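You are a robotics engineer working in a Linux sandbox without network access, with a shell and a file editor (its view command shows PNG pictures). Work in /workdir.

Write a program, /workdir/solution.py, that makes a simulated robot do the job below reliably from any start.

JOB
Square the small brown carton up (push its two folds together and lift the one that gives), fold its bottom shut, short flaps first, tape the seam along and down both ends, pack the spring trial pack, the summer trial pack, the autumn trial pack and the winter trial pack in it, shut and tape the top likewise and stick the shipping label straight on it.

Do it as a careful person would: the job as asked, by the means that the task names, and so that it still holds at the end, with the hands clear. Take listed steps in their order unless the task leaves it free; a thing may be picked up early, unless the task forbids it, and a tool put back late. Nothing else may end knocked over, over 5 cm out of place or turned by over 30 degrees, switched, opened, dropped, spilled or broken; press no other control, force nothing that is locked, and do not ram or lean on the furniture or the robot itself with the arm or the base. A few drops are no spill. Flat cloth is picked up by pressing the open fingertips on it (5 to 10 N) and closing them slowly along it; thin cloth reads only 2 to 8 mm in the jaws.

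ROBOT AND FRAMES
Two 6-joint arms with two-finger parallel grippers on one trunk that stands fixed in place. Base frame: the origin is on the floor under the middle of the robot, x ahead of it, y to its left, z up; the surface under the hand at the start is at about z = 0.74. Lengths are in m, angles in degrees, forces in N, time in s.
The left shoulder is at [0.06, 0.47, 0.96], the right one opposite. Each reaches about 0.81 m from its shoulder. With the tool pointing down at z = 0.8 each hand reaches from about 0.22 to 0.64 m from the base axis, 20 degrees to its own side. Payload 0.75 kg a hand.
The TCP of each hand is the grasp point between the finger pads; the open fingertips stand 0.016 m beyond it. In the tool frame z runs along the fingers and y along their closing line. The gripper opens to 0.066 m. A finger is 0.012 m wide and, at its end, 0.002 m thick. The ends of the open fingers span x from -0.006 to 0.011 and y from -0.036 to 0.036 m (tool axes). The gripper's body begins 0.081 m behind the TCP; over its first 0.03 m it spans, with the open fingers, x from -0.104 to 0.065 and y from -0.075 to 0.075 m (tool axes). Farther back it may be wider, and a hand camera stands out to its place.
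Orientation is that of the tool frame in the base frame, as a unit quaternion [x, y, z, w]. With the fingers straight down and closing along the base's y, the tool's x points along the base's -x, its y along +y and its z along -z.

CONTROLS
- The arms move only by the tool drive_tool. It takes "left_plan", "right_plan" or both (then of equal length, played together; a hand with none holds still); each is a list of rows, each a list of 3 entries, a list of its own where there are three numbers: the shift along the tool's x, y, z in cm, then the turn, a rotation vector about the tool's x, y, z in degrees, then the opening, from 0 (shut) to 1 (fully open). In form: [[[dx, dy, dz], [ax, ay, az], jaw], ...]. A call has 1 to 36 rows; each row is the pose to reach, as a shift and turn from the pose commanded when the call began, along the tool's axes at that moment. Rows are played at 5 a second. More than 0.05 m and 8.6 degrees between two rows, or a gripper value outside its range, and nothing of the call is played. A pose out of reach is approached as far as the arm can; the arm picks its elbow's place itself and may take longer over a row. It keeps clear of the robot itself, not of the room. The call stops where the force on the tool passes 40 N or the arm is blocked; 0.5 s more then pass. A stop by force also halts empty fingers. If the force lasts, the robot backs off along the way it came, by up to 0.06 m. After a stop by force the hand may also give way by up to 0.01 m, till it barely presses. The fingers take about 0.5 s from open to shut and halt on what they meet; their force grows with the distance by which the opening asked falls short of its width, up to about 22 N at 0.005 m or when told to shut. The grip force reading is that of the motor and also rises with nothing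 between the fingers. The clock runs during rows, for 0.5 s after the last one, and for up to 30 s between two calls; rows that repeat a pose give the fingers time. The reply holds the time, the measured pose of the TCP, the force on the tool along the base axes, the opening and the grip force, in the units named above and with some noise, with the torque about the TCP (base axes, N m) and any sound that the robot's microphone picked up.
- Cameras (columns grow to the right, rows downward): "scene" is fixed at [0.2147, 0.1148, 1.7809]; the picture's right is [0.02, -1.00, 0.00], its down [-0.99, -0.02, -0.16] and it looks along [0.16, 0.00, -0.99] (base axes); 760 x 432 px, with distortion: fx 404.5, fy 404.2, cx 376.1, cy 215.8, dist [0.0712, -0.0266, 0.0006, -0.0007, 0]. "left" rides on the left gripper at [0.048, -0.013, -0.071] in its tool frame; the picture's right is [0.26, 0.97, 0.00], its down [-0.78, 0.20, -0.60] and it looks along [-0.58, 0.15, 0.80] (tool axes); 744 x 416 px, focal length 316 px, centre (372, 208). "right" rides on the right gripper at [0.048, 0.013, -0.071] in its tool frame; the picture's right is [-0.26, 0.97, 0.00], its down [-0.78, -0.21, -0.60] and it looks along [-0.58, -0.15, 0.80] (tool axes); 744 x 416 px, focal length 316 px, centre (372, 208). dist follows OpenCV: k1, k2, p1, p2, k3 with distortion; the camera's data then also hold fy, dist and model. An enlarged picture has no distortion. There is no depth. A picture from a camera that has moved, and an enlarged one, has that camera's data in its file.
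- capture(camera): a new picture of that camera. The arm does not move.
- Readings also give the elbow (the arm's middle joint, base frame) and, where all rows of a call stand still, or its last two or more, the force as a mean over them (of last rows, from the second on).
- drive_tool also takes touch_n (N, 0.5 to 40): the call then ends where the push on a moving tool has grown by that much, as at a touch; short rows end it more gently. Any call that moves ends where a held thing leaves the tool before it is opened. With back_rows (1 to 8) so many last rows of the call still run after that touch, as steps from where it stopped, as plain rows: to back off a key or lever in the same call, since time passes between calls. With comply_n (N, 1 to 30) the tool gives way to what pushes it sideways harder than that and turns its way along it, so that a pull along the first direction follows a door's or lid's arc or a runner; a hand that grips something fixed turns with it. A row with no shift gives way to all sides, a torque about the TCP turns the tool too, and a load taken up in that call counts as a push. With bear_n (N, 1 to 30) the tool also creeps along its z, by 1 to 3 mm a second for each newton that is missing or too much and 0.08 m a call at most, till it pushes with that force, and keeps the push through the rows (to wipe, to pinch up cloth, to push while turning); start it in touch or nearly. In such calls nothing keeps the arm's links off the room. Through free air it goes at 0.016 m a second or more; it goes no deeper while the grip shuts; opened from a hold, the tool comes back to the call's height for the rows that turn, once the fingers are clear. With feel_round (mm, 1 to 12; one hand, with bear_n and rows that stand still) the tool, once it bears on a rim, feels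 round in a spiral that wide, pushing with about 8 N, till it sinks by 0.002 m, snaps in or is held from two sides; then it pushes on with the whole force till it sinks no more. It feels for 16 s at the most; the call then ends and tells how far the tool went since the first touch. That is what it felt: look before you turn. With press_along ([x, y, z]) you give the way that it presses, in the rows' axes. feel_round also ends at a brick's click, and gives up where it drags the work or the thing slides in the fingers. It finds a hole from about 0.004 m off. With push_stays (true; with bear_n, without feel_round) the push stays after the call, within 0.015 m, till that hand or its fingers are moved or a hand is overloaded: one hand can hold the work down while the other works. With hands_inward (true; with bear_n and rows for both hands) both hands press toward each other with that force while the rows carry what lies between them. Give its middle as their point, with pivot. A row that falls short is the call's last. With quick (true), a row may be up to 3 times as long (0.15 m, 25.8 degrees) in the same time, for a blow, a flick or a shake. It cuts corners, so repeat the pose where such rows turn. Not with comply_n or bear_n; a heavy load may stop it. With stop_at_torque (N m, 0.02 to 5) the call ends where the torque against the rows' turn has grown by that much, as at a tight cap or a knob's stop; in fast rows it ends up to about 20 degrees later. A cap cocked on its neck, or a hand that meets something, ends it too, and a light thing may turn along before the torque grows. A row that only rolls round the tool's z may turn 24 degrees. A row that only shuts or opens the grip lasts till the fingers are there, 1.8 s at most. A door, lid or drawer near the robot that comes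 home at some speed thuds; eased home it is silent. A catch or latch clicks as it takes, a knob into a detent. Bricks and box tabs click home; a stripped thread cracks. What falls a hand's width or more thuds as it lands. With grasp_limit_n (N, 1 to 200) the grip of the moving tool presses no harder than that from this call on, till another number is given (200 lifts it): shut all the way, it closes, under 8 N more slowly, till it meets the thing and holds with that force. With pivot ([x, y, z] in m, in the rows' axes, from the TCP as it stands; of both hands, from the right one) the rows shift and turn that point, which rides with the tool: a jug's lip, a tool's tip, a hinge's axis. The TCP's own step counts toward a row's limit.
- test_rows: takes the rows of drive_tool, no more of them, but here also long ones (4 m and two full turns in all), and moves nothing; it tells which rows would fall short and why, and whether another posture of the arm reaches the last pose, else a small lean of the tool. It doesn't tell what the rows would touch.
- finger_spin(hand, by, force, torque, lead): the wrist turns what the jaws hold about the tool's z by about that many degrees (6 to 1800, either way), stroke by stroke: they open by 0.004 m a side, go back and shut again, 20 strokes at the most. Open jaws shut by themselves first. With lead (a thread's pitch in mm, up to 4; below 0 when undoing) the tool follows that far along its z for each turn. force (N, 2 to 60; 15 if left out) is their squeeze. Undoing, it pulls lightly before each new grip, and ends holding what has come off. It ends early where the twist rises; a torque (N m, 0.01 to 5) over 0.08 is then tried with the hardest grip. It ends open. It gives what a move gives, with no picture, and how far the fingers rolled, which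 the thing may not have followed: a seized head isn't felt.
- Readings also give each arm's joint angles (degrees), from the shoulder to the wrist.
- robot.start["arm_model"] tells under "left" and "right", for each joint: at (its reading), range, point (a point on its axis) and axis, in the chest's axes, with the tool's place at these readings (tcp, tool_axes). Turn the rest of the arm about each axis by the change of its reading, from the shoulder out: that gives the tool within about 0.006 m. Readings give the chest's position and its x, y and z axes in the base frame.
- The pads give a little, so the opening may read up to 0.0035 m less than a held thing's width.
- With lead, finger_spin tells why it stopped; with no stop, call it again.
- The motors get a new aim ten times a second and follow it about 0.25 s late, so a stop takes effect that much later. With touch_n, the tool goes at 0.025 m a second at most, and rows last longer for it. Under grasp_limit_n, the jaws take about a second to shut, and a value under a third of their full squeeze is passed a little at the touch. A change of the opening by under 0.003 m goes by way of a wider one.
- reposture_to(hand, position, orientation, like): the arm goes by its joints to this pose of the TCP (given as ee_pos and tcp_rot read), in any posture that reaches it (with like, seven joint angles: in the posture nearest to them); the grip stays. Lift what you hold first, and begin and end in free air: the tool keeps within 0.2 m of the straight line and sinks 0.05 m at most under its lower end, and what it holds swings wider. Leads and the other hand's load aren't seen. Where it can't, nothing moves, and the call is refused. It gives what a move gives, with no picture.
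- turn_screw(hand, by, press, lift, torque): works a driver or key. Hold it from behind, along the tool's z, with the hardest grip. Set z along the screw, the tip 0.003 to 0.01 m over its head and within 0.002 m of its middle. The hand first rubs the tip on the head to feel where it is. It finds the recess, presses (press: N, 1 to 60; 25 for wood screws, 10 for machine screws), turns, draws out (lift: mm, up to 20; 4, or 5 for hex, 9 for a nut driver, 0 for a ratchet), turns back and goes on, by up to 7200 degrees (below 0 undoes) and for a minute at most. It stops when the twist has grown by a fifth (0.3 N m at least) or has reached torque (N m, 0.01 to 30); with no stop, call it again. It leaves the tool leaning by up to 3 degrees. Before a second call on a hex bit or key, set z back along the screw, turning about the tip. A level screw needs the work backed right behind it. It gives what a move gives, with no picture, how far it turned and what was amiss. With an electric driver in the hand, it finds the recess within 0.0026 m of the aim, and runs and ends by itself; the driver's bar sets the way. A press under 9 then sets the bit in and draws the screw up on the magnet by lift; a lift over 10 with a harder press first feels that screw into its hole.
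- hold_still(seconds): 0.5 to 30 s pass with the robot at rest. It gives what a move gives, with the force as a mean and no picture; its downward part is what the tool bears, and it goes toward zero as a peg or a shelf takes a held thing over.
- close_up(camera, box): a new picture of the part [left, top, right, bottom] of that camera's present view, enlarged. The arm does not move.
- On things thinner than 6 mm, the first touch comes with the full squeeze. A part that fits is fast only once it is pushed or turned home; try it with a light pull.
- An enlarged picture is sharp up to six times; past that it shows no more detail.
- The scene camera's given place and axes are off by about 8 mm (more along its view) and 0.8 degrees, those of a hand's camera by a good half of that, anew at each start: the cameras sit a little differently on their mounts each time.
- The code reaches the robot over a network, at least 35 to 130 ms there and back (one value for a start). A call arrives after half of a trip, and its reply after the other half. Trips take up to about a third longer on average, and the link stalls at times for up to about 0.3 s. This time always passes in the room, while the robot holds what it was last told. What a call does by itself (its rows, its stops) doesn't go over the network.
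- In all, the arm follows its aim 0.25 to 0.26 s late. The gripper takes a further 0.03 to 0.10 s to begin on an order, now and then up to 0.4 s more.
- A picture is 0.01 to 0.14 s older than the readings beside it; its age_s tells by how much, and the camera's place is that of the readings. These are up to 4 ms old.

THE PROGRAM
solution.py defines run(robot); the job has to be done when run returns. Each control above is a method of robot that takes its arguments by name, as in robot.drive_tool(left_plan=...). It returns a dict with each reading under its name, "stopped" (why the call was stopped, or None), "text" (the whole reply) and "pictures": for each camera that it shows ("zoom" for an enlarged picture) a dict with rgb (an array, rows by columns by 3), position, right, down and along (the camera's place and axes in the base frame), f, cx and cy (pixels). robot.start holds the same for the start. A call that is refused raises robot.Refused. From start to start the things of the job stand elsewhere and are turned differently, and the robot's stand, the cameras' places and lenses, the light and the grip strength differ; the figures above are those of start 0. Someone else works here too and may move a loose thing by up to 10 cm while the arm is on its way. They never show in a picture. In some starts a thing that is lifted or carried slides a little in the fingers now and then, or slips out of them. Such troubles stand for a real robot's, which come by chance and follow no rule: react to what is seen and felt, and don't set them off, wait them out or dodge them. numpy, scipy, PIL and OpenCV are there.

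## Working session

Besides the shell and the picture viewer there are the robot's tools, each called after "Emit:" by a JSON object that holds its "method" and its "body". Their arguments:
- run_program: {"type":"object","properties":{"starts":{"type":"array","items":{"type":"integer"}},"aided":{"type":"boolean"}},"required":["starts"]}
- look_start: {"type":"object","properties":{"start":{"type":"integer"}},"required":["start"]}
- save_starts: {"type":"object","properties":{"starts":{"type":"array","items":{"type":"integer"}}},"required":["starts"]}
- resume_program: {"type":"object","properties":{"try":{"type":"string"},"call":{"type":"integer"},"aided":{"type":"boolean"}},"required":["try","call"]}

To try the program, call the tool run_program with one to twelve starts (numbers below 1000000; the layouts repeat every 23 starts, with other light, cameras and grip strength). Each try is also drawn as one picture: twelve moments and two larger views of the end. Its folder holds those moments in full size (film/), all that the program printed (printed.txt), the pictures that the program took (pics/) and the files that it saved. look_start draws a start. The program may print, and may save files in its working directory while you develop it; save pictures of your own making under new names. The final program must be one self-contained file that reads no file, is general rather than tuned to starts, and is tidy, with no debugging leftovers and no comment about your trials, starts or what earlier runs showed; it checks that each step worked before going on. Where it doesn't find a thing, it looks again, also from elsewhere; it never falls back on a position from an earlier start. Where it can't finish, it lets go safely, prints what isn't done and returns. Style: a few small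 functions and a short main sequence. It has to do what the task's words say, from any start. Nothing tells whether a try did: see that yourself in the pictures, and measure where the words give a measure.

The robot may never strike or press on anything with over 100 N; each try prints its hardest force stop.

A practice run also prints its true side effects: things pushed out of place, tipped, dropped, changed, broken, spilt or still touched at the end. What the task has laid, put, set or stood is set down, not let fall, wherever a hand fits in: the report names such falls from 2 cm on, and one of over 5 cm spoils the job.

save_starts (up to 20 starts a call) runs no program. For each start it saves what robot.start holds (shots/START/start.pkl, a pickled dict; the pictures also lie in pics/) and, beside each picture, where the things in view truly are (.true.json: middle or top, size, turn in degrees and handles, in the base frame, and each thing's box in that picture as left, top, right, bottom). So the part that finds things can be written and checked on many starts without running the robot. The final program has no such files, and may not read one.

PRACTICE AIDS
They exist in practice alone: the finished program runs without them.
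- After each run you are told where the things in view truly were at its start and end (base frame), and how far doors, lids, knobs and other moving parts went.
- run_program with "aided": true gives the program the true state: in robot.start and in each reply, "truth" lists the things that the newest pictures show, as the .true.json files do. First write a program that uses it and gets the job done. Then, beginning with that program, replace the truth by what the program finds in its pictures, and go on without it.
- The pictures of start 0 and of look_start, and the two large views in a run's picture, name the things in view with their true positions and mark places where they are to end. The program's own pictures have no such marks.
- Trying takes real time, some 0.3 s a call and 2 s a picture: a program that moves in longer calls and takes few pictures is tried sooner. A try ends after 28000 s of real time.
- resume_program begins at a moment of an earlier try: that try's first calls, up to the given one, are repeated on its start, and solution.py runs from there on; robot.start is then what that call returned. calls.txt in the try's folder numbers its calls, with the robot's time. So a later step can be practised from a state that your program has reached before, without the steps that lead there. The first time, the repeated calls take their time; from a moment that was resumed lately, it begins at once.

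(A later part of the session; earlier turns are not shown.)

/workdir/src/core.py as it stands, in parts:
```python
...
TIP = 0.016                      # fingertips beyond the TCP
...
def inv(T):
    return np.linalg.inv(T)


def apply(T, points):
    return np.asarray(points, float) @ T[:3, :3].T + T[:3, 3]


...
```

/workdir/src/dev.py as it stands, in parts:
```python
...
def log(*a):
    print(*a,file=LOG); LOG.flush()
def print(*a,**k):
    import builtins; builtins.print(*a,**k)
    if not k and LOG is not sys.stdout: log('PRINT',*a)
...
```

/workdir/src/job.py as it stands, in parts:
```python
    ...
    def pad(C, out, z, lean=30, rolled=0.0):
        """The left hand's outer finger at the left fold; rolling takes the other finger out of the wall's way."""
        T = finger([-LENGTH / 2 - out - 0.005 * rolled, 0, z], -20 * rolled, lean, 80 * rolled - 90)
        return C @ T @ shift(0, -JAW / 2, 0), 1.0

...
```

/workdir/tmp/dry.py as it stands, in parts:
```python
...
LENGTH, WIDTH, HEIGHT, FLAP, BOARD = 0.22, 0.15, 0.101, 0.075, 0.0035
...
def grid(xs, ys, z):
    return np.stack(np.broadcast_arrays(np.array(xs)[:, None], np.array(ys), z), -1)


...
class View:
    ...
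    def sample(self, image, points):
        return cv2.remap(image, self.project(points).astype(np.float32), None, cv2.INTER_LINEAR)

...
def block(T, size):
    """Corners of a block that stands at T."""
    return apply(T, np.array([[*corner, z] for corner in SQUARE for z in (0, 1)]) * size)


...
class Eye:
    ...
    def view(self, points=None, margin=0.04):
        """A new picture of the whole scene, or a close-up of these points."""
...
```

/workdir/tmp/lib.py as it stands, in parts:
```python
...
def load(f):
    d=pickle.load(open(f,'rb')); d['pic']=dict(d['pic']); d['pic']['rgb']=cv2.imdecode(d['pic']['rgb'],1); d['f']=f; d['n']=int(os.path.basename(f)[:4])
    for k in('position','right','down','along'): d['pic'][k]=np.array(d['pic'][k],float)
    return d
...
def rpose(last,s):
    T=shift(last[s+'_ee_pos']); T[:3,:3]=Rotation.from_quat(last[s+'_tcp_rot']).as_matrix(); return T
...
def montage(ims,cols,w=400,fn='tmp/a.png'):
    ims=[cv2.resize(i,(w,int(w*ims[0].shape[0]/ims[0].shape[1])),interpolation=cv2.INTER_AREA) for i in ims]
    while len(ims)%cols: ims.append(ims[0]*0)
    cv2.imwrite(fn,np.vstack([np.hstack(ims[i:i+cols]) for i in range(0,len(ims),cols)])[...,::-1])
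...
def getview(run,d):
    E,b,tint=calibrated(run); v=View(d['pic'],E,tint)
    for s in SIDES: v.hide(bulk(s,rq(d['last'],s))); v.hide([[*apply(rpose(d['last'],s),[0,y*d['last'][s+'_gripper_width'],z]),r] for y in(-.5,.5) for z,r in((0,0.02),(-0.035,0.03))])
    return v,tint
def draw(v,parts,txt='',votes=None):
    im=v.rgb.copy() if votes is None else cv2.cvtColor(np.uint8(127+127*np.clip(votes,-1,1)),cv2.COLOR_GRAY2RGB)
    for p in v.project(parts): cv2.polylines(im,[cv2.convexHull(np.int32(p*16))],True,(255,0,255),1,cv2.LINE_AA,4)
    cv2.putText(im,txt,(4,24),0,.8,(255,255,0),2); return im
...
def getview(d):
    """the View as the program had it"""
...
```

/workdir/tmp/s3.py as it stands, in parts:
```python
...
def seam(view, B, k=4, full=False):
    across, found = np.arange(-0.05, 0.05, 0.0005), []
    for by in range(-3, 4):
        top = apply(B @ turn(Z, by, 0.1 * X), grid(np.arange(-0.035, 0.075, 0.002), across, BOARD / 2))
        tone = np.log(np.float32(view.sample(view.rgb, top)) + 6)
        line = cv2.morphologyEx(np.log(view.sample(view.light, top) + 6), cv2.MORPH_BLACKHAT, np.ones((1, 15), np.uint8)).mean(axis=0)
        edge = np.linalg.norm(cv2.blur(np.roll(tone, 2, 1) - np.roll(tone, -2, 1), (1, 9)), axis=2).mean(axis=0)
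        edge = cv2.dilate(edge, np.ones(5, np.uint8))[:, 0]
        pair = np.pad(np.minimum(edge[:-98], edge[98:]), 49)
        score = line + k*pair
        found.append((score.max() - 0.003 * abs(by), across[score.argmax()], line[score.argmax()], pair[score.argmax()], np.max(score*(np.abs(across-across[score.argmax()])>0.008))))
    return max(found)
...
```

```bash
cd /workdir; python3 - <<'E'
s=open('tmp/s3.py').read()
i=s.index('        tone ='); j=s.index('        found.append')
s=s[:i]+'''        tone = np.log(np.float32(view.sample(view.rgb, top)) + 6)
        line = cv2.morphologyEx(tone.mean(axis=2), cv2.MORPH_BLACKHAT, np.ones((1, 15), np.uint8)).mean(axis=0)
        edge = np.linalg.norm(cv2.blur(tone[:, 6:] - tone[:, :-6], (3, 9)), axis=2).mean(axis=0)
        pair = np.pad(np.minimum(edge[:-98], edge[98:]), 52)
        score = np.maximum(line - 0.08, 0) + pair
'''+s[j:]
open('tmp/s3.py','w').write(s)
E
python3 tmp/s3.py | tail -50
```

```text
 [-50.   -46.82  -1.     5.     8.5 ]
 [  0.17   0.4    1.05   2.03   2.08]
 [  0.     0.     0.01   0.03   0.08]
 [  0.01   0.02   0.17   0.75   0.8 ]]
taped [[-50.   -50.   -20.     5.5    5.5 ]
 [-24.   -24.    -0.5   17.68  20.5 ]
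 [  0.     0.     0.     0.02   0.02]
 [  0.07   0.08   0.19   0.37   0.39]
 [  0.08   0.1    0.48   0.91   0.97]]
098_start255/data/0727_h [-0.5  -5.    0.    0.11  0.97]
098_start255/data/0746_h [-4.5  -5.    0.01  0.12  0.87]
098_start255/data/0845_h [ 0.   -4.5   0.01  0.1   0.76]
098_start255/data/0865_h [-0.5  -3.5   0.    0.12  0.79]
098_start255/data/0888_h [ 0.   -3.5   0.    0.1   0.85]
098_start262/data/0251_h [-13.5  -13.5    1.85   0.01   0.02]
098_start262/data/0270_h [-16.   -16.     2.06   0.01   0.02]
099_start268/data/0341_h [-50.   -22.5    0.01   0.34   0.67]
099_start268/data/0360_h [-50.   -24.     0.01   0.32   0.69]
099_start268/data/0379_h [-50.   -23.     0.01   0.31   0.61]
099_start268/data/0444_h [6.5  8.5  0.4  0.02 0.79]
099_start268/data/0698_h [-50.   -23.     0.01   0.39   0.6 ]
099_start268/data/0717_h [-50.   -23.5    0.01   0.36   0.62]
099_start268/data/0820_h [-50.   -21.     0.01   0.38   0.7 ]
099_start268/data/0839_h [-50.   -23.5    0.01   0.34   0.67]
099_start268/data/0858_h [-50.   -49.5    0.71   0.     0.36]
099_start268/data/0914_h [-50.   -21.5    0.01   0.37   0.7 ]
099_start268/data/0933_h [-50.   -21.5    0.01   0.33   0.81]
099_start268/data/0953_h [-50.   -24.     0.01   0.34   0.74]
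099_start268/data/1008_h [-50.   -22.     0.01   0.35   0.72]
099_start268/data/1027_h [-50.   -22.     0.01   0.35   0.79]
099_start268/data/1046_h [-50.   -22.5    0.01   0.34   0.81]
099_start273/data/0433_h [  4.5  -22.5    0.01   0.1    0.7 ]
099_start273/data/0669_h [  5.   -18.     0.01   0.12   0.71]
099_start273/data/0688_h [  5.5  -18.     0.     0.12   0.83]
099_start274/data/0692_h [ -1.5  -24.     0.     0.1    0.95]
099_start274/data/0806_h [ -1.5  -23.5    0.01   0.11   0.89]
099_start274/data/0825_h [ -2.   -24.     0.     0.12   0.78]
099_start274/data/0963_h [ -1.5  -24.     0.     0.14   0.69]
100_start267/data/0513_h [-23.5   17.     0.     0.07   0.41]
100_start267/data/0577_h [-24.    19.     0.     0.09   0.45]
100_start267/data/0724_h [-23.5   20.5    0.     0.09   0.62]
100_start267/data/0782_h [-23.5   12.     0.     0.07   0.9 ]
100_start267/data/0856_h [-23.5   17.5    0.     0.08   0.71]
100_start267/data/0922_h [-23.    17.5    0.     0.12   0.65]
100_start268/data/0262_h [  5.   -24.     0.01   0.31   0.56]
100_start268/data/0326_h [3.   3.   0.41 0.08 0.8 ]
100_start268/data/0360_h [  3.   -24.     0.02   0.32   0.87]
100_start268/data/0502_h [-50.   -50.     0.18   0.     0.52]
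100_start268/data/0538_h [-50.   -50.     0.17   0.     0.77]
old bad 61
```

```bash
cd /workdir; cat > tmp/s2.py <<'E'
exec(open('/workdir/tmp/lib.py').read())
ims=[]
for r,k in (('099_start268',341),('099_start268',444),('099_start268',858),('099_start273',433),('099_start274',825),('100_start267',577),('098_start255',727),('098_start262',270)):
    f=glob.glob('runs/%s/data/%04d*'%(r,k))[0]; d=load(f); v=getview(d); B=d['eye']['standing']
    across=np.arange(-0.05,0.05,0.0005); top=apply(B,grid(np.arange(-0.035,0.075,0.002),across,BOARD/2))
    im=cv2.resize(v.sample(v.rgb,top),(744,416)); print(f,apply(inv(B),v.camera[:3,3]),apply(inv(B)@rpose(d['last'],'left'),TIP*Z),d['bias']['left'].round(1))
    a=draw(v,[block(B,[0.227,0.157,0]),top.reshape(-1,3)],f[5:28]); ims+=[a,im]
montage(ims,4,420)
E
python3 tmp/s2.py
```

```text
runs/099_start268/data/0341_held_gun_left.pkl [-0.1447 -0.0163  0.039 ] [-0.0498 -0.0162  0.0119] [-1.8  0.   0.7  4.   1.1  4.1]Traceback (most recent call last):
  File "/workdir/tmp/s2.py", line 7, in <module>
    a=draw(v,[block(B,[0.227,0.157,0]),top.reshape(-1,3)],f[5:28]); ims+=[a,im]
  File "<string>", line 74, in draw
  File "<string>", line 411, in project
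ValueError: setting an array element with a sequence. The requested array has an inhomogeneous shape after 1 dimensions. The detected shape was (2,) + inhomogeneous part.
```

View /workdir/tmp/a.png

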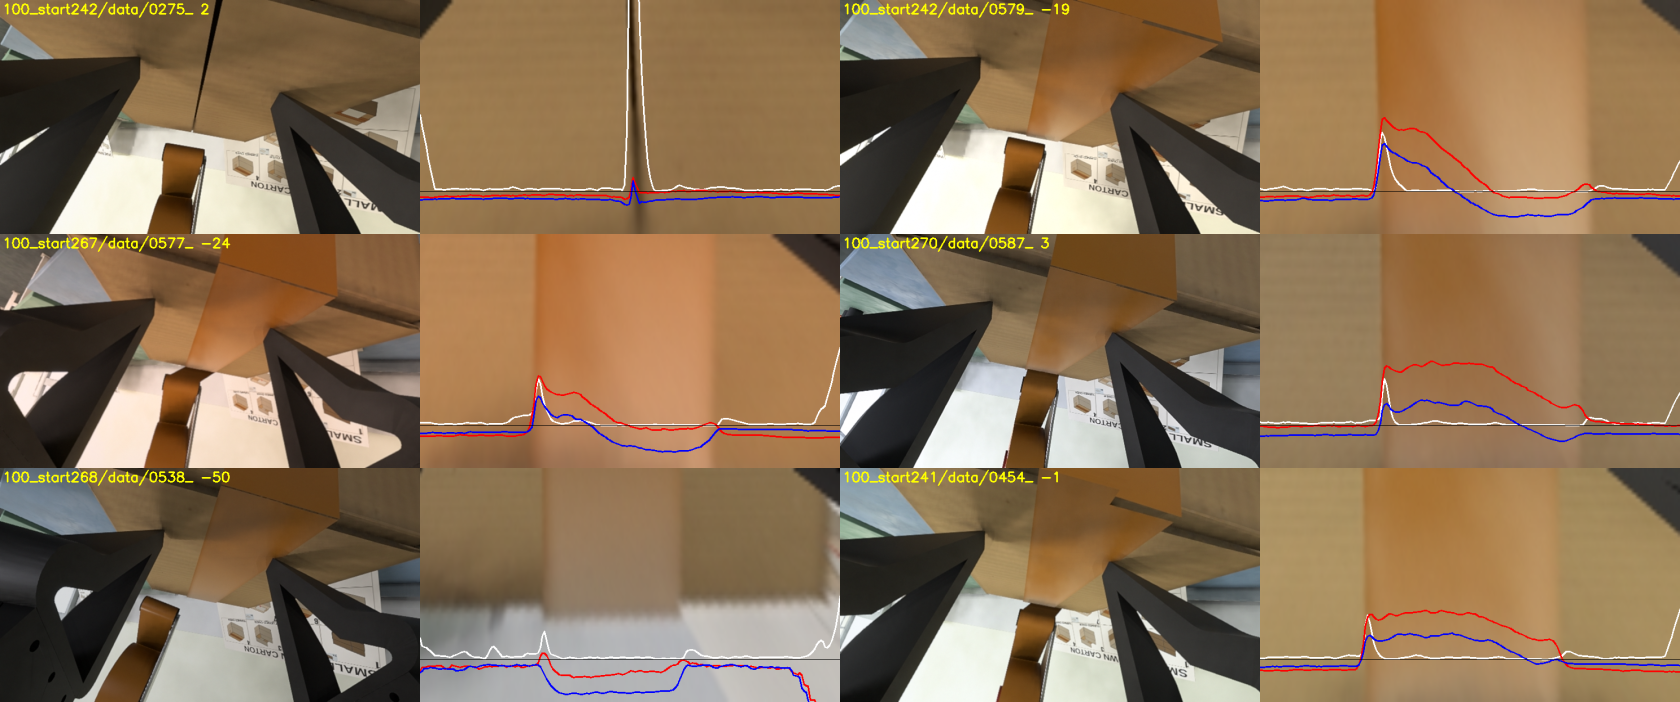

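```bash
cd /workdir; ls; wc -l src/*.py; cat src/exp.py; cat b.sh; cat mk.py
```

```text
__pycache__
b.sh
bx.sh
d.sh
l.sh
mk.py
pics
runs
shots
solution.py
src
start0
tmp
    61 src/aided.py
   205 src/core.py
   124 src/dev.py
    78 src/dev0.py
     2 src/exp.py
   519 src/eye.py
   940 src/job.py
    12 src/main.py
   141 src/rig.py
    18 src/things.py
  2100 total
LEFT=((11,12),0.02) if int(re.findall(r'\d+',os.getcwd()+'0 0')[-2][:-1] or 0)%2 else ((12,12),0.06)
log('LEFT',LEFT,os.getcwd())
#!/bin/bash
# build solution.py for an experiment: b.sh 'job(robot,...)'
cd /workdir; rm -f tmp/counter; cat src/core.py src/things.py src/rig.py $(ls src/eye.py 2>/dev/null) src/job.py src/dev.py src/aided.py $(ls src/exp.py 2>/dev/null) > solution.py; printf "def run(robot):\n    guarded(lambda: $1)\n" >> solution.py; python3 -m py_compile solution.py && date
"""Build the final solution.py from src/, without the development hooks."""
import re,ast,sys
parts=[open('/workdir/src/%s.py'%n).read() for n in ('core','things','rig','eye','job','main')]
s=''.join(parts)
def strip(line):
    while True:
        m=re.search(r'; (log\(|eye\.note\(|self\.note\(|self\.warn\(|self\.match = |self\.x = )',line)
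        if not m: return line
        depth=0; k=m.start()+2; q=None
        while k<len(line):
            c=line[k]
            if q: q=None if c==q else q
            elif c in '"\'': q=c
            elif c in '([{': depth+=1
            elif c in ')]}': depth-=1
            elif c==';' and depth==0: break
            elif c=='#' and depth==0:
                while line[k-1]==' ': k-=1
                break
            k+=1
        line=line[:m.start()]+line[k:]
s='\n'.join(strip(l) for l in s.split('\n') if not re.match(r'\s*(log\(|self\.match = )',l))
s=re.sub(r'\n    def (note|warn)\(self, \*a\):\n        pass\n','',s)
assert not re.search(r'\blog\(|\.note\(|\.warn\(|self\.match\b',s.replace('np.log(','')),re.findall(r'.*(?:\blog\(|\.note\(|\.warn\(|self\.match\b).*',s.replace('np.log(',''))
ast.parse(s); open(sys.argv[1] if len(sys.argv)>1 else '/workdir/solution.py','w').write(s); print(len(s.split('\n')),'lines')
```

```bash
cd /workdir; cat src/job.py
```

```text
# ------------------------------------------------------------ shared moves

OPENING = (0.405, -0.06, -93, 0.13)    # x, y, heading and least distance from the table's edge: for the flat carton,
FOLDING = (0.34, 0.005, -86, 0.07)     # for work on its flaps, for packing
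PACKING = (0.335, 0.04, -86, 0.065)
TAPING = (0.38, -0.13, -44, 0.11)      # and along its seam


def site(eye, x, y, yaw, room):
    return place(max(x, eye.edge + room), y, yaw)


def inward(side):
    """Heading, in the carton's frame, from a hand's own end of the carton to its middle."""
    return 90 + 90 * mirror(side)


def both(rig, pose, *ways, **options):
    """Move both hands alike; pose(side, *way) gives a hand's pose and opening for each of the ways."""
    rig.move(**{s: [pose(s, *way) for way in ways] for s in SIDES}, **options)


def feel(rig, side, way, force=6):
    """Move until something is touched; False if nothing is."""
    return not rig.go(side, shift(way) @ rig.aim[side], step=0.004, touch_n=force)


def bear(rig, force, tries=7, **ways):
    """Push on with one or both hands, each along its own way, until they read this force; returns what was added to the aims."""
    start = dict(rig.aim)
    for _ in range(tries):
        missing = {s: min(10, force + rig.force(s) @ way) for s, way in ways.items()}
        missing = {s: m for s, m in missing.items() if not -5 < m < 2.5}
        if not missing:
            break
        rig.move(**{s: reined(rig, s, pushing(rig, s, rig.aim[s], 0.7 * m * ways[s])) for s, m in missing.items()}, step=0.006)
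    return {s: shift(rig.aim[s][:3, 3] - start[s][:3, 3]) for s in ways}


def pushing(rig, side, T, force):
    """Where to aim for a hand that is held at T to exert this force."""
    return shift(give(side, rig.angles(side), force)) @ T


def reined(rig, side, T):
    """The aim T, but not so far from the hand that the robot takes the arm for blocked."""
    lead = T[:3, 3] - rig.pose(side)[:3, 3]
    return shift(lead * min(0, 0.069 / np.linalg.norm(lead) - 1)) @ T


def settle(rig, side, T, tolerance=0.002):
    """Bring the measured pose to T by aiming off; returns that offset, which also holds for poses nearby."""
    for _ in range(4):
        error = T[:3, 3] - rig.pose(side)[:3, 3]
        twisted = rotvec(T @ inv(rig.pose(side)))
        if np.linalg.norm(error) < tolerance and np.linalg.norm(twisted) < 2.5:
            break
        A = twist([0, 0, 0, *(0.7 * twisted)]) @ rig.aim[side]
        A[:3, 3] = rig.aim[side][:3, 3] + 0.9 * error
        rig.go(side, A)
    return rig.aim[side] @ inv(T)


def park(rig, *sides):
    rig.fly(**{s: rig.rest[s] for s in sides or SIDES}, jaw=1.0)


def drawn_up(side, T, height, reach=0.48):
    """The pose T lifted, and drawn in to within this reach of the shoulder."""
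    away = (T[:3, 3] - shoulder(side)) * [1, 1, 0]
    return shift(height * Z - unit(away) * max(0, np.linalg.norm(away) - reach)) @ T


def set_down(rig):
    """Lower what is carried until the hand sinks no further; one touch alone may be the joints' friction."""
    side, rig.load = rig.load[0], None
    for _ in range(5):
        height = rig.pose(side)[2, 3]
        feel(rig, side, (TABLE - height) * Z, 8)
        if height - rig.pose(side)[2, 3] < 0.006:
            return


def let_go(rig):
    """Set down what is carried, ease the fingers open, draw both hands back and park them."""
    if rig.load:
        set_down(rig)
    back = {s: rig.pose(s) @ shift(0, 0, -0.05) for s in SIDES}
    for ways in ({s: (rig.pose(s), min(1.0, rig.width(s) / JAW + 0.25)) for s in SIDES}, back,
                 {s: lifted(T, max(0.0, 1.03 - T[2, 3])) for s, T in back.items()}):
        try:
            rig.move(**ways, step=0.012)
        except Stopped:
            continue
    for s in SIDES:
        rig.repose(s, rig.rest[s], posture(s, rig.rest[s]))
    park(rig)


def persist(rig, eye, step, *arguments, tries=4):
    """Do a step; where it goes wrong, let go and start it afresh from what is then seen."""
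    while True:
        try:
            return step(rig, eye, *arguments)
        except (Failed, rig.robot.Refused) as trouble:
            print("%s: %s" % (step.__name__.replace("_", " "), trouble))
            let_go(rig)
            tries -= 0.5 if isinstance(trouble, Slipped) else 1
            if tries <= 0:
                raise


def approach(rig, find, T, above, jaw=1.0):
    """Bring both hands to above(side, T) and look again, following the thing if it has been moved."""
    for _ in range(4):
        rig.fly(**{s: above(s, T) for s in SIDES}, jaw=jaw)
        T, before = find(), T
        if close(T, before, 0.015, 6):
            return T
    raise Failed("the carton does not stay where it was seen")


def get_bearings(rig, eye):
    eye.choose_rest()
    park(rig)
    eye.calibrate(eye.show("left") + eye.show("right"))
    eye.find_edge()
    for s in SIDES:
        eye.trim_wrist(s)


# ------------------------------------------------------------------- packs

def outline(P, size, n=5):
    """Points all over the footprint of a thing."""
    grid = np.linspace(-0.5, 0.5, n)
    return apply(P, [[a * size[0], b * size[1], 0] for a in grid for b in grid])


def gap(P, size, points):
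    """Least distance from the points to a block that stands at P."""
    p = apply(inv(P), points) - [0, 0, size[2] / 2]
    return np.linalg.norm(np.maximum(np.abs(p) - np.array(size) / 2, 0), axis=1).min()


def strain(T, others=()):
    """How hard a pose is for the left arm: zero in the middle of its range and well clear of other things."""
    q, hand = posture("left", T), apply(T, np.vstack([BODY, PRONGS]))
    room = min([hand[:len(BODY), 2].min() - TABLE] + [gap(P, size, hand) for P, size in others])
    if margin(q) < 2 or room < 0.004:
        return np.inf
    return max(0, 45 - q[2]) + max(0, 25 - margin(q)) + max(0, 20 - q[4]) + 0.03 * abs(q[5]) + max(0, 30 - 1500 * room)


def easiest(P, grips, others=()):
    """Of grips (cost, pose in the pack's frame), the pose that suits the arm best, and what it costs in all."""
    best = None, np.inf
    for cost, grip in sorted(grips, key=lambda g: g[0]):
        if cost < best[1]:
            cost += max(strain(P @ grip, others), strain(lifted(P @ grip @ shift(0, 0, -0.075), 0.05)))
            best = (grip, cost) if cost < best[1] else best
    return best


def any_grips(size):
    return [(0.4 * abs(lean) + 1.5 * abs(tilt) + 300 * abs(off),
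             turn(Z, way) @ shift(off, 0, size[2] - 0.004) @ turn(X, tilt) @ turn(Y, 180 - lean))
            for way in (90, -90) for lean in range(-49, 50, 7) for tilt in (0, -6, 6, -11, 11, -16, 16) for off in (0, -0.022, 0.022)]


def packing_grips(size):
    """Upright and off the pack's middle, so that the gripper's body fits between the carton's short flaps."""
    return [(0, turn(Z, way) @ shift(0.022, 0, size[2]) @ turn(Y, 180)) for way in (90, -90)]


def pull_free(rig, P, size, others):
    """Press on a pack that the fingers cannot get at, and slide it to where they can."""
    def cost(way):
        Q = shift(way) @ P
        return easiest(Q, packing_grips(size), others)[1] + 1000 * (gap(Q, size, points) < 0.003) + 200 * np.linalg.norm(way)

    points, away = np.vstack([outline(Q, s, 9) for Q, s in others]), P[:3, 3] - shoulder("left")
    way = min([far * np.array([cosd(a), sind(a), 0]) for far in (0.06, 0.045, 0.03) for a in (180, 150, 210, 120, 240, 90, 270)], key=cost)
    T = finger(apply(P, size[2] * Z), heading(away), np.interp(np.linalg.norm(away), [0.6, 0.72], [18, 35])); log("   pull", way)
    rig.fly(lifted(T, 0.1), jaw=0.0)
    rig.go("left", lifted(T, 0.04), lifted(T, 0.004), step=0.015)
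    bear(rig, 11, left=-Z)
    rig.go("left", pushing(rig, "left", shift(way) @ rig.aim["left"], 5 * unit(way)), None, step=0.006)
    rig.go("left", lifted(rig.pose("left"), 0.03), lifted(rig.pose("left"), 0.12), step=0.015)
    park(rig, "left")


def take_pack(rig, eye, name, grips, others):
    """Lift a pack with the left hand; returns its size and the grip."""
    def over(back):
        return P @ grip @ shift(0, 0, -back)

    doubted = place(0, 0)
    for _ in range(5):
        P, size = eye.pack(name)
        grip, cost = easiest(P, grips(size), others)
        if cost > 55:
            pull_free(rig, P, size, others)
            continue
        rig.fly(lifted(over(0.075), 0.05), jaw=1.0)
        rig.go("left", over(0.075))
        if eye.pack_stays(name, P, size) or close(P, doubted, 0.004, 3):
            break
        doubted = P
        rig.go("left", lifted(rig.aim["left"], 0.05))
        park(rig, "left")
    else:
        raise Failed("the fingers do not get at the %s pack" % name)
    for size in (size, size[::-1]):                       # its width tells whether it lies flat or on its side
        settle(rig, "left", over(0.04))
        if feel(rig, "left", 0.04 * over(0)[:3, 2], 14):
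            raise Failed("a finger has come down on the %s pack" % name)
        rig.go("left", 0.0)
        if abs(rig.width("left") - size[0]) < 0.0065:
            rig.load = "left", "the %s pack" % name
            rig.go("left", lifted(over(0), 0.03), lifted(over(0.06), 0.07), step=0.015)
            return size, grip
        if abs(rig.width("left") - size[2]) > 0.0065:
            break
        grip = lifted(grip, size[0] - size[2])
        rig.go("left", 1.0)
    raise Failed("the %s pack is not between the fingers" % name)


def free_spot(eye, others, later, size, grip):
    """A place on the left of the table with room for the fingers, from where the pack can be packed."""
    points = np.vstack([outline(P, s) for P, s in others])

    def room(P):
        x, y, _ = outline(P, size, 2).T
        return min(gap(P, size + [0.035, 0, 0], points), x.min() - eye.edge, 0.485 - y.max(), y.min() - 0.185)

    def worth(P):
        return 2000 * min(room(P), 0.025) - strain(P @ grip, others) - easiest(P, packing_grips(size), later)[1]

    spots = [place(x, y, yaw) for x in np.arange(0.27, 0.6, 0.02) for y in np.arange(0.22, 0.46, 0.02) for yaw in range(-180, 180, 30)]
    return max(sorted(spots, key=room)[-300:], key=worth)


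def open_carton(B):
    """The room that the open carton takes."""
    return place(*numbers(B)), np.array([LENGTH + 0.03, WIDTH + 0.03, UPRIGHT + FLAP + 0.01])


def set_aside(rig, eye, name):
    """Move a pack that lies where the carton needs room, or that cannot be packed from where it lies."""
    (P, size), others = eye.pack(name), eye.obstacles(name)
    later = others + [open_carton(site(eye, *PACKING))]
    if outline(P, size, 2)[:, 1].min() > 0.18 and easiest(P, packing_grips(size), later)[1] < 45:
        return
    size, grip = take_pack(rig, eye, name, any_grips, others)
    grip = tool(grip[:3, 3], grip[:3, 2] * [0, 1, 1], y=X * np.sign(grip[0, 1]))
    T = free_spot(eye, others, later, size, grip) @ grip
    rig.fly(lifted(T, 0.12))
    rig.go("left", lifted(T, 0.02), step=0.02)
    settle(rig, "left", lifted(T, 0.02), 0.004)
    feel(rig, "left", -0.03 * Z)
    rig.load = None
    rig.go("left", 1.0)
    rig.go("left", lifted(rig.aim["left"], 0.1), step=0.025)
    park(rig, "left")


def spread_flap(rig, eye):
    """Bend the far long flap outward, while the other hand holds the near one, so that the gripper fits in."""
    def at(side, B, out, z):
        return B @ finger([0, -mirror(side) * (HINGE[1] + out), z], inward(side), 25 if side == "right" else 38, 180)

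    def pull(angle, force):
        far = at("left", B, JAW / 2 + 0.055 * sind(angle), 0.055 * cosd(angle))
        rig.move(pushing(rig, "left", far, force * B[:3, :3] @ [0, cosd(angle), -sind(angle)]),
                 pushing(rig, "right", at("right", B, JAW / 2, 0.028), -force * B[:3, 1]), step=0.008)
        far, near = (apply(inv(B) @ rig.pose(s), TIP * Z) for s in SIDES)
        return heading([far[2], far[1] - near[1] - JAW - WIDTH])

    B, (_, far) = eye.box(OPEN)
    if far < -12:
        return
    B, angle = approach(rig, lambda: eye.box(OPEN)[0], B, lambda s, B: at(s, B, 0, 0.14)), 0
    rig.move([at("left", B, 0, 0.09), at("left", B, 0, 0.055)], [at("right", B, 0, 0.09), at("right", B, 0, 0.028)], step=0.015)
    for force in (4, 5, 6, 7.5, 9, 11):
        angle = pull(np.clip(angle + 24, 15, 52), force); log("   pull", force, round(angle), rig.force("left").round(), rig.force("right").round())
        if angle > 46:
            break
    rig.move([at("left", B, *w) for w in ((0.055, 0.048), (0.025, 0.055), (0.025, 0.12))],
             [at("right", B, *w) for w in ((0.028, 0.028), (0, 0.03), (0, 0.12))], step=0.012)
    park(rig)
    if eye.box(OPEN)[1][1] > -10:
        raise Failed("the long flap has not stayed open")


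def put_in(rig, eye, name):
    """Set a pack on the lower of the two piles at the carton's ends."""
    piles = {end: sum(height for e, height in eye.packed.values() if e == end) for end in (1, -1)}
    end, B = min(piles, key=piles.get), eye.box(OPEN)[0]
    size, _ = take_pack(rig, eye, name, packing_grips, eye.obstacles(name) + [open_carton(B)])
    low, eye.packed[name] = 0.004 - HEIGHT + piles[end] + size[2], (end, size[2])

    def at(u, z):
        v, lean = np.interp(z, [-0.047, 0.013], [0.002, 0.014]), np.interp(z, [0.06, 0.14], [0, 14])
        return B @ shift(0, v, z) @ turn([0.5, -1, 0], lean) @ turn(Z, 90 + 90 * end) @ shift(0.022 - u, 0, 0) @ turn(Y, 180)

    rig.go("left", drawn_up("left", rig.aim["left"], 0.09), step=0.025)
    rig.fly(at(0.035, 0.15))
    off = settle(rig, "left", at(0.035, 0.135), 0.003)
    rig.go("left", off @ at(0.035, low + 0.09), off @ at(0.035, low + 0.055), step=0.018)
    rig.go("left", off @ at(0.058, low + 0.048), off @ at(0.058, low + 0.02), off @ at(0.058, low), None, step=0.01)
    rig.load = None
    rig.go("left", 1.0)
    rig.go("left", off @ at(0.056, low + 0.03), off @ at(0.04, low + 0.06), off @ at(0.04, 0.14), step=0.02)
    park(rig, "left")


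def pack(rig, eye, name):
    if name in eye.packed and eye.in_carton(name):
        return
    eye.packed.pop(name, None)
    put_in(rig, eye, name)
    if not eye.in_carton(name):
        raise Failed("the %s pack is not in the carton" % name)


# --------------------------------------------------- squaring the carton up

def drag_flat(rig, eye):
    """Press on the flat carton with both hands and slide it to where it is opened."""
    goal = site(eye, *OPENING)
    for _ in range(5):
        C = eye.tube(changed=True)[0]
        if close(C, goal, 0.02, 6):
            return C
        by = wrap(heading(goal[:3, 0]) - heading(C[:3, 0]))
        by = np.clip(1.1 * by + np.clip(by, -4, 4), -56, 56)                  # the soft arms fall short

        def at(side, C, t, z):
            a, b = apply(C, [0.075, 0, 0.012]), apply(goal, [0.075, 0, 0.012])
            toward, span = 90 * mirror(side) + by * (t - 0.5), np.interp(np.linalg.norm(a - shoulder(side)), [0.75, 0.83], [0.1, 0.16])
            p = a + t * (b - a) + [-span * cosd(toward), -span * sind(toward), z]
< truncated lines 346-632 >
....go("left", edge_grip("left", B, far, 0.145, 0.8), step=0.015)
    rig.go("left", edge_grip("left", B, far, jaw=0.8), 0.0, step=0.012)
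    if not 0.001 < rig.width("left") < 0.012:
        raise Failed("the far long flap is not between the fingers")
    rig.go("left", *grips("left", *np.linspace(far, 42, 5)[1:]), step=0.008, angle=6)
    rig.move(grips("left", 50, 55), unroll + [edge_grip("right", B, 18, 0.088, 0.55), 0.0], step=0.012); eye.note("out")
    rig.move(grips("left", 55, 55, 55, 65, 75, 88), grips("right", 20, 35, 50, 62, 74, 88), step=0.008, angle=6); eye.note("near")
    both(rig, edge_grip, (B, 65), (B, 42), (B, 40, 0.085, 0.35), (B, 40, 0.145, 0.35), step=0.012)
    rig.move(**{s: (lifted(edge_grip(s, B, 20, 0.15)[0], 0.05), 1.0) for s in SIDES})
    park(rig)


def fold_flaps(rig, eye):
    """Fold the flaps that are on top, the short ones first; the long ones spring back halfway and hold them."""
    bring(rig, eye, OPEN, FOLDING, 0.05, 14)
    B, (_, far) = eye.box(OPEN)
    B, unroll = fold_short_flaps(rig, eye, B, 0.0 if upright(B) else 0.006)
    fold_long_flaps(rig, eye, B, far, unroll)
    if min(eye.box(FOLDED)[1]) < 26:
        raise Failed("the flaps have not stayed folded")


# -------------------------------------------------------------------- tape

def gun_grip(G):
    """The pose and posture that take the gun's handle, turned a little where that keeps the wrist off its limits."""
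    options = []
    for by in range(-20, 21, 4):
        T = turn(Z, by, apply(G, HANDLE)) @ G @ holding(42)
        for near in ([0, 0, 90, 50, -30, 130], [0, 0, 90, 130, 30, 50]):
            q = [np.array(near, float)]
            for h in (0, 0.04, 0.08, 0.12):
                q.append(joints("right", lifted(T, h), q[-1]) if q[-1] is not None else None)
            if q[-1] is not None and q[1][3] > 0 and q[1][5] > -10:
                options.append((min(20, *[min(margin(p), abs(p[4])) for p in q[1:]]) - 0.4 * abs(by), T, q[3]))
    if not options:
        raise Failed("the tape gun is out of reach")
    return max(options, key=lambda o: o[0])[1:]


def holding(droop):
    """The tool's pose in the gun's frame."""
    return tool(HANDLE, [sind(droop), 0, -cosd(droop)], x=X)


def take_gun(rig, eye):
    """Lift the tape gun by its handle."""
    for _ in range(4):
        G = eye.gun()
        T, q = gun_grip(G)
        rig.repose("right", lifted(T, 0.08), q)
        if eye.gun_stays(G):
            break
        rig.repose("right", rig.rest["right"], posture("right", rig.rest["right"]))
    else:
        raise Failed("the tape gun does not stay where it was seen")
    behind = shift(-0.016 * G[:3, 0]) @ T                 # clear of the roll
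    off = settle(rig, "right", lifted(behind, 0.05))
    rig.go("right", (off @ lifted(behind, 0.012), 0.85), off @ lifted(T, 0.002), step=0.012)
    settle(rig, "right", T)
    rig.go("right", 0.0); eye.note("grasp")
    if not 0.017 < rig.width("right") < 0.027:
        raise Failed("the tape gun's handle is not between the fingers")
    rig.load, high = ("right", "the tape gun"), drawn_up("right", T, 0.2, 0.4)
    eye.gun_place = eye.gun_place or (T, high, follow("right", between(T, high, 0.02, 7), rig.angles("right"))[1])
    rig.go("right", lifted(T, 0.06), step=0.01)
    rig.go("right", high, step=0.02)


def return_gun(rig, eye):
    T, high, q = eye.gun_place
    rig.glide(right=(high, q), rate=6)
    rig.go("right", lifted(T, 0.08), lifted(T, 0.04), step=0.02)
    rig.load = eye.gun_place = None
    rig.go("right", lifted(T, -0.003), None, step=0.006)
    rig.go("right", 1.0)
    rig.go("right", lifted(T, 0.12), step=0.015)
    rig.repose("right", rig.rest["right"], posture("right", rig.rest["right"]))


class Roller:
    """The tape gun in the right hand, steered by its roller in the carton's frame."""

    def __init__(self, rig, B):
        self.rig, self.B = rig, B
        self.held = self.usual = inv(holding(45)) @ shift(0.004, 0, 0)
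        self.sag, self.off = np.array([0, 0, 0.012]), np.zeros(3)         # how far to aim off: in free air, and on the carton
        self.force = 12.0                                                 # to aim for on the top

    def pose(self, p, pitch):
        """The tool's pose that has the roller at p and the gun pitched forward by so many degrees."""
        return self.B @ shift(p) @ turn(Y, pitch) @ tool([0, 0, 0], -Y, x=-Z) @ shift(-ROLLER) @ inv(self.held)

    def now(self):
        return apply(inv(self.B) @ self.rig.pose("right") @ self.held, ROLLER)

    def to(self, u, z, pitch, tries=0, step=0.012):
        """Go through free air to a place in the seam's plane, correcting for the arm's sag."""
        for k in range(tries + 1):
            self.rig.go("right", self.pose(self.sag + [u, 0, z], pitch), step=step, angle=6); self.note()
            error = [u, 0, z] - self.now()
            if np.abs(error).max() > 0.05:
                raise Failed("the tape gun is caught")
            if np.abs(error).max() < 0.004 or k == tries:
                break
            self.sag = np.clip(self.sag + 0.7 * error, -0.025, 0.03)
        self.off = self.sag.copy()

    def line_up(self, eye):
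        """Hover over the seam's right end until the roller is seen to be in line with it."""
        for _ in range(3):
            self.to(0.1, 0.03, -10, 1, 0.016)
            T = self.rig.pose("right")
            G, swing = eye.held_gun(T @ self.usual, self.B)
            self.held = inv(T) @ G @ turn(Y, min(-2, 6 - swing), ROLLER)          # the arm sags, and its reach is limited
            if abs(self.now()[1]) < 0.006:
                return

    def press(self, p, pitch, normal, force):
        """Roll to the point p on a face of the carton, pressing on that face."""
        rig, q = self.rig, self.rig.angles("right")
        swing = unit(np.cross(Y, apply(inv(self.B) @ self.pose([0, 0, 0], pitch), [0, 0, 0])))
        swing = swing * (swing @ normal)                  # the gun gives way in the fingers, about them
        T = self.pose(p + self.off - 0.002 * force * swing, pitch)
        bent = yielding("right", q, -force * self.B[:3, :3] @ normal, apply(self.held, ROLLER))
        rig.go("right", biased("right", T, bent, q), step=0.008, angle=6)
        error = p - self.now()
        if normal @ Z:                                    # the top's height tells how far the gun stands out of the hand
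            self.held = self.held @ shift(-np.clip(0.5 * error[2], -0.003, 0.003) * X)
            self.force = np.clip(force + 0.4 * (11 - GUN_WEIGHT - rig.force("right")[2]), 10, 22)
        else:
            error -= 0.85 * max(0, error @ normal) * swing / (swing @ normal)
        self.off += 0.6 * (error - (error @ normal) * normal); self.note(p, error)

    def rips(self):
        return len(re.findall(r"\brip\b", self.rig.last["text"]))

    def tape_top(self, start, end):
        """Roll along the seam; returns how often the tape is heard to unroll."""
        heard = 0
        for u in np.linspace(start, end, 2 + int((start - end) / 0.011)):
            self.press(np.array([u, 0.003, 0.0135]), -10, Z, self.force)
            heard += self.rips()
        return heard

    def tape_wall(self, normal, pitch, heights, forces, give, aside=0.0):
        """Roll along an end wall with a first force, then a second one, but less where the gun gives way too far."""
        force, heard = forces[0], 0
        for z in np.linspace(*heights, 9):
            self.press(0.125 * normal + [0, aside, z], pitch, normal, force)
            force = np.clip(min(force, forces[1]) + 300 * (give - 0.125 + self.now() @ normal), 0.65 * forces[1], forces[1])
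            heard += self.rips()
        return heard

    def leave(self):
        """Draw the gun off the carton, to beyond its right end."""
        u, _, z = self.now()
        self.to(u + 0.015 * np.sign(u) * (z < 0.02), 0.05, -35 if u < -0.1 else 0, step=0.02)
        if u < 0:
            self.to(0.0, 0.06, -15, step=0.03)
        self.to(max(u, 0.17), 0.045, 0, step=0.03)

    def note(self, *a):
        pass


def hold_shut(rig, eye, B):
    """Press one long flap flat with each hand, then hold both with the left fingers astride the seam."""
    def press(side, B, v, z, jaw=0.0):
        return B @ (finger([0.02, -v, z], 165, 28, 180) if side == "right" else finger([-0.065, v, z], 0, 36)), jaw

    def fold(side, angle, radius, force):
        T, _ = press(side, B, HINGE[1] - radius * sind(angle) + 0.003 * cosd(angle), radius * cosd(angle) + 0.003 * sind(angle))
        return pushing(rig, side, T, force * B[:3, :3] @ [0, mirror(side) * cosd(angle), -sind(angle)])

    B = approach(rig, lambda: eye.box(FOLDED)[0], B, lambda s, B: press(s, B, 0.05, 0.11)[0], 0.0)
    both(rig, press, (B, 0.05, 0.06))
    both(rig, fold, (38, 0.052, 0), (44, 0.052, 5.5), (58, 0.05, 6.5), (70, 0.046, 7), (82, 0.042, 7), (90, 0.04, 7), step=0.007)
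    bear(rig, 17, left=-Z, right=-Z); eye.note("pressed")
    rig.go("left", *[press("left", B, 0.032 - 0.046 * jaw, 0.023, jaw) for jaw in (0, 0.25, 0.5, 0.75, 1)],
           press("left", B, -0.012, -0.002, 1.0), step=0.008)
    bear(rig, 18, left=-Z)
    rig.go("right", press("right", B, 0.036, 0.01), press("right", B, 0.04, 0.09), step=0.015)
    park(rig, "right")
    B = eye.box(SHUT)[0]
    _, v, z = apply(inv(B) @ rig.pose("left"), TIP * Z); log("   astride", round(1000 * v), round(1000 * z))
    if abs(v) > 0.032 or z > 0.021:
        raise Failed("the long flaps are not pressed flat")
    return B


def lay_tape(rig, eye, gun):
    """Roll the tape up the right end wall, along the seam and down the left end wall."""
    gun.line_up(eye)
    for aside in (0.003, 0.011, -0.004):
        gun.to(0.16, 0.035, 15, step=0.02)
        gun.to(0.155, -0.02, 30, step=0.02)
        gun.to(0.141, -0.056, 30, 1)
        heard = gun.tape_wall(X, 30, (-0.056, -0.002), (11, 8.5), 0.013, aside)
        gun.to(0.137, 0.028, 22)
        gun.line_up(eye)
        if heard > 1 + upright(gun.B):                    # upright, it starts on the bottom's tape
            break
    gun.to(0.1, 0.028, -10, 1)
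    if gun.tape_top(0.1, 0.012) < 3:
        raise Failed("the tape does not stick")
    rig.go("left", lifted(rig.aim["left"], 0.07), step=0.008)
    aside = gun.B @ finger([-0.03, 0.052, 0.015], -62, 50)
    rig.go("left", (lifted(aside, 0.025), 0.0))
    settle(rig, "left", aside)
    rig.go("left", lifted(rig.aim["left"], -0.03), step=0.006)
    bear(rig, 18, left=-Z); eye.note("half", gun)
    gun.tape_top(0.004, -0.098)
    gun.to(-0.112, 0.028, -30)
    gun.to(-0.143, 0.015, -54)
    gun.to(-0.141, -0.005, -62, 1); eye.note("round", gun)
    gun.tape_wall(-X, -62, (-0.005, -0.062), *LEFT); eye.note("down", gun)
    gun.to(-0.15, -0.03, -58)
    gun.to(-0.15, 0.035, -42, step=0.015)


def tape_seam(rig, eye):
    gun = Roller(rig, hold_shut(rig, eye, bring(rig, eye, FOLDED, TAPING, 0.018, 5)))
    take_gun(rig, eye)
    T = gun.pose([0.175, 0, 0.04], 10)
    rig.glide(right=(T, joints("right", T, EASY)), rate=6)
    try:
        lay_tape(rig, eye, gun)
    finally:
        if rig.load:
            gun.leave()
            return_gun(rig, eye)
    rig.go("left", lifted(rig.pose("left"), 0.08), step=0.012)
    park(rig, "left")
    B = eye.box(SHUT)[0]; log("  tape", ''.join('#' if t else '.' for t in eye.tape_on_top(B)))
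    if eye.tape_on_top(B).mean() < 0.9:
        raise Failed("the tape does not cover the seam")
    rig.fly(**{s: B @ finger([0.19 * mirror(s), 0, 0.02], inward(s), 15) for s in SIDES}, jaw=1.0)
    if not all(eye.tape_on_wall(s, B) for s in SIDES):
        raise Failed("the tape does not run down both ends")
    park(rig)


# ------------------------------------------------------------------- label

def take_label(rig, eye):
    """Pinch the end of the label that stands out of the feeder and draw the label off."""
    def pinch(L, x, z=0.0):
        return L @ finger([x - LABEL[0] / 2, 0, z], 0, 70, -90)

    L = eye.label()
    rig.repose("left", pinch(L, -0.1, 0.17), posture("left", pinch(L, -0.1, 0.17), True))
    for _ in range(4):
        rig.fly(pinch(L, -0.05, 0.08), jaw=0.6, flipped=True)
        L, before = eye.label(), L
        if close(L, before, 0.015, 6):
            break
    rig.go("left", pinch(L, -0.025))
    off = settle(rig, "left", pinch(L, -0.025))
    rig.go("left", off @ pinch(L, 0.018), 0.0, step=0.01); eye.note("pinched")
    rig.go("left", off @ pinch(L, -0.045, 0.015), off @ pinch(L, -0.1, 0.06), off @ pinch(L, -0.11, 0.16), step=0.01)


def put_label(rig, eye, L):
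    """Lay the label down at L, hold it with the right hand while the left lets go, and smooth it on."""
    def hold(x, z):
        return L @ finger([0.018 - LABEL[0] / 2 + x, 0, z], 0, 70, -90)

    def rub(x, z, jaw=0.6):
        return L @ finger([x, 0, z], 180, 25, 180), jaw

    take_label(rig, eye)
    rig.fly(hold(0.02, 0.1), flipped=True)
    off = settle(rig, "left", hold(0.02, 0.085)); eye.note("hover")
    rig.go("left", off @ hold(0.02, 0.06), off @ hold(0.006, 0.03), off @ hold(0, 0.008), step=0.006); eye.note("laid")
    rig.fly(right=rub(0.03, 0.08)[0], jaw=0.6)
    rig.go("right", rub(0.03, 0.02))
    rig.go("right", rub(0.03, 0), step=0.006)
    down = bear(rig, 12, right=-Z)["right"][2, 3]; eye.note("held"); log("   down", down)
    rig.go("left", 0.2, off @ hold(-0.04, 0.006), step=0.005); eye.note("out")
    rig.go("left", (off @ hold(-0.045, 0.008), 0.0), off @ hold(-0.045, -0.004), step=0.008)
    bear(rig, 16, left=-Z); eye.note("alone")
    rig.go("right", rub(0.03, 0.02))
    for jaw in (0.6, 0.25, 0.95):
        rig.go("right", rub(-0.052, 0.02, jaw), rub(-0.052, down, jaw), rub(0.062, down, jaw), rub(0.062, 0.02, jaw), step=0.01); eye.note("rubbed")
    rig.move(hold(-0.06, 0.16), rub(0.05, 0.08))
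    rig.repose("left", rig.rest["left"], posture("left", rig.rest["left"]))
    park(rig); eye.note("end")


def stick_label(rig, eye):
    L = eye.box(SHUT)[0] @ shift(0, 0.026, BOARD / 2)
    if eye.label_on(L) is None:
        put_label(rig, eye, L)
    B = eye.box(SHUT)[0]
    L = eye.label_on(B @ shift(0, 0.026, BOARD / 2))
    if L is None:
        raise Failed("the label is not on the carton")
    print("The label lies %.1f degrees off the carton's length." % abs(heading((inv(B) @ L)[:3, 0])))


# --------------------------------------------------------------------- job

STEPS = ([("getting the bearings", get_bearings)] + [("making room", set_aside, name) for name in PACKS]
         + [("squaring the carton up", square_up), ("standing it on end", stand_on_end),
            ("folding the bottom", fold_flaps), ("taping the bottom", tape_seam),
            ("turning it over", turn_over), ("opening the top", spread_flap)]
         + [("packing the %s pack" % name, pack, name) for name in PACKS]
         + [("folding the top", fold_flaps), ("taping the top", tape_seam), ("sticking the label on", stick_label)])
```

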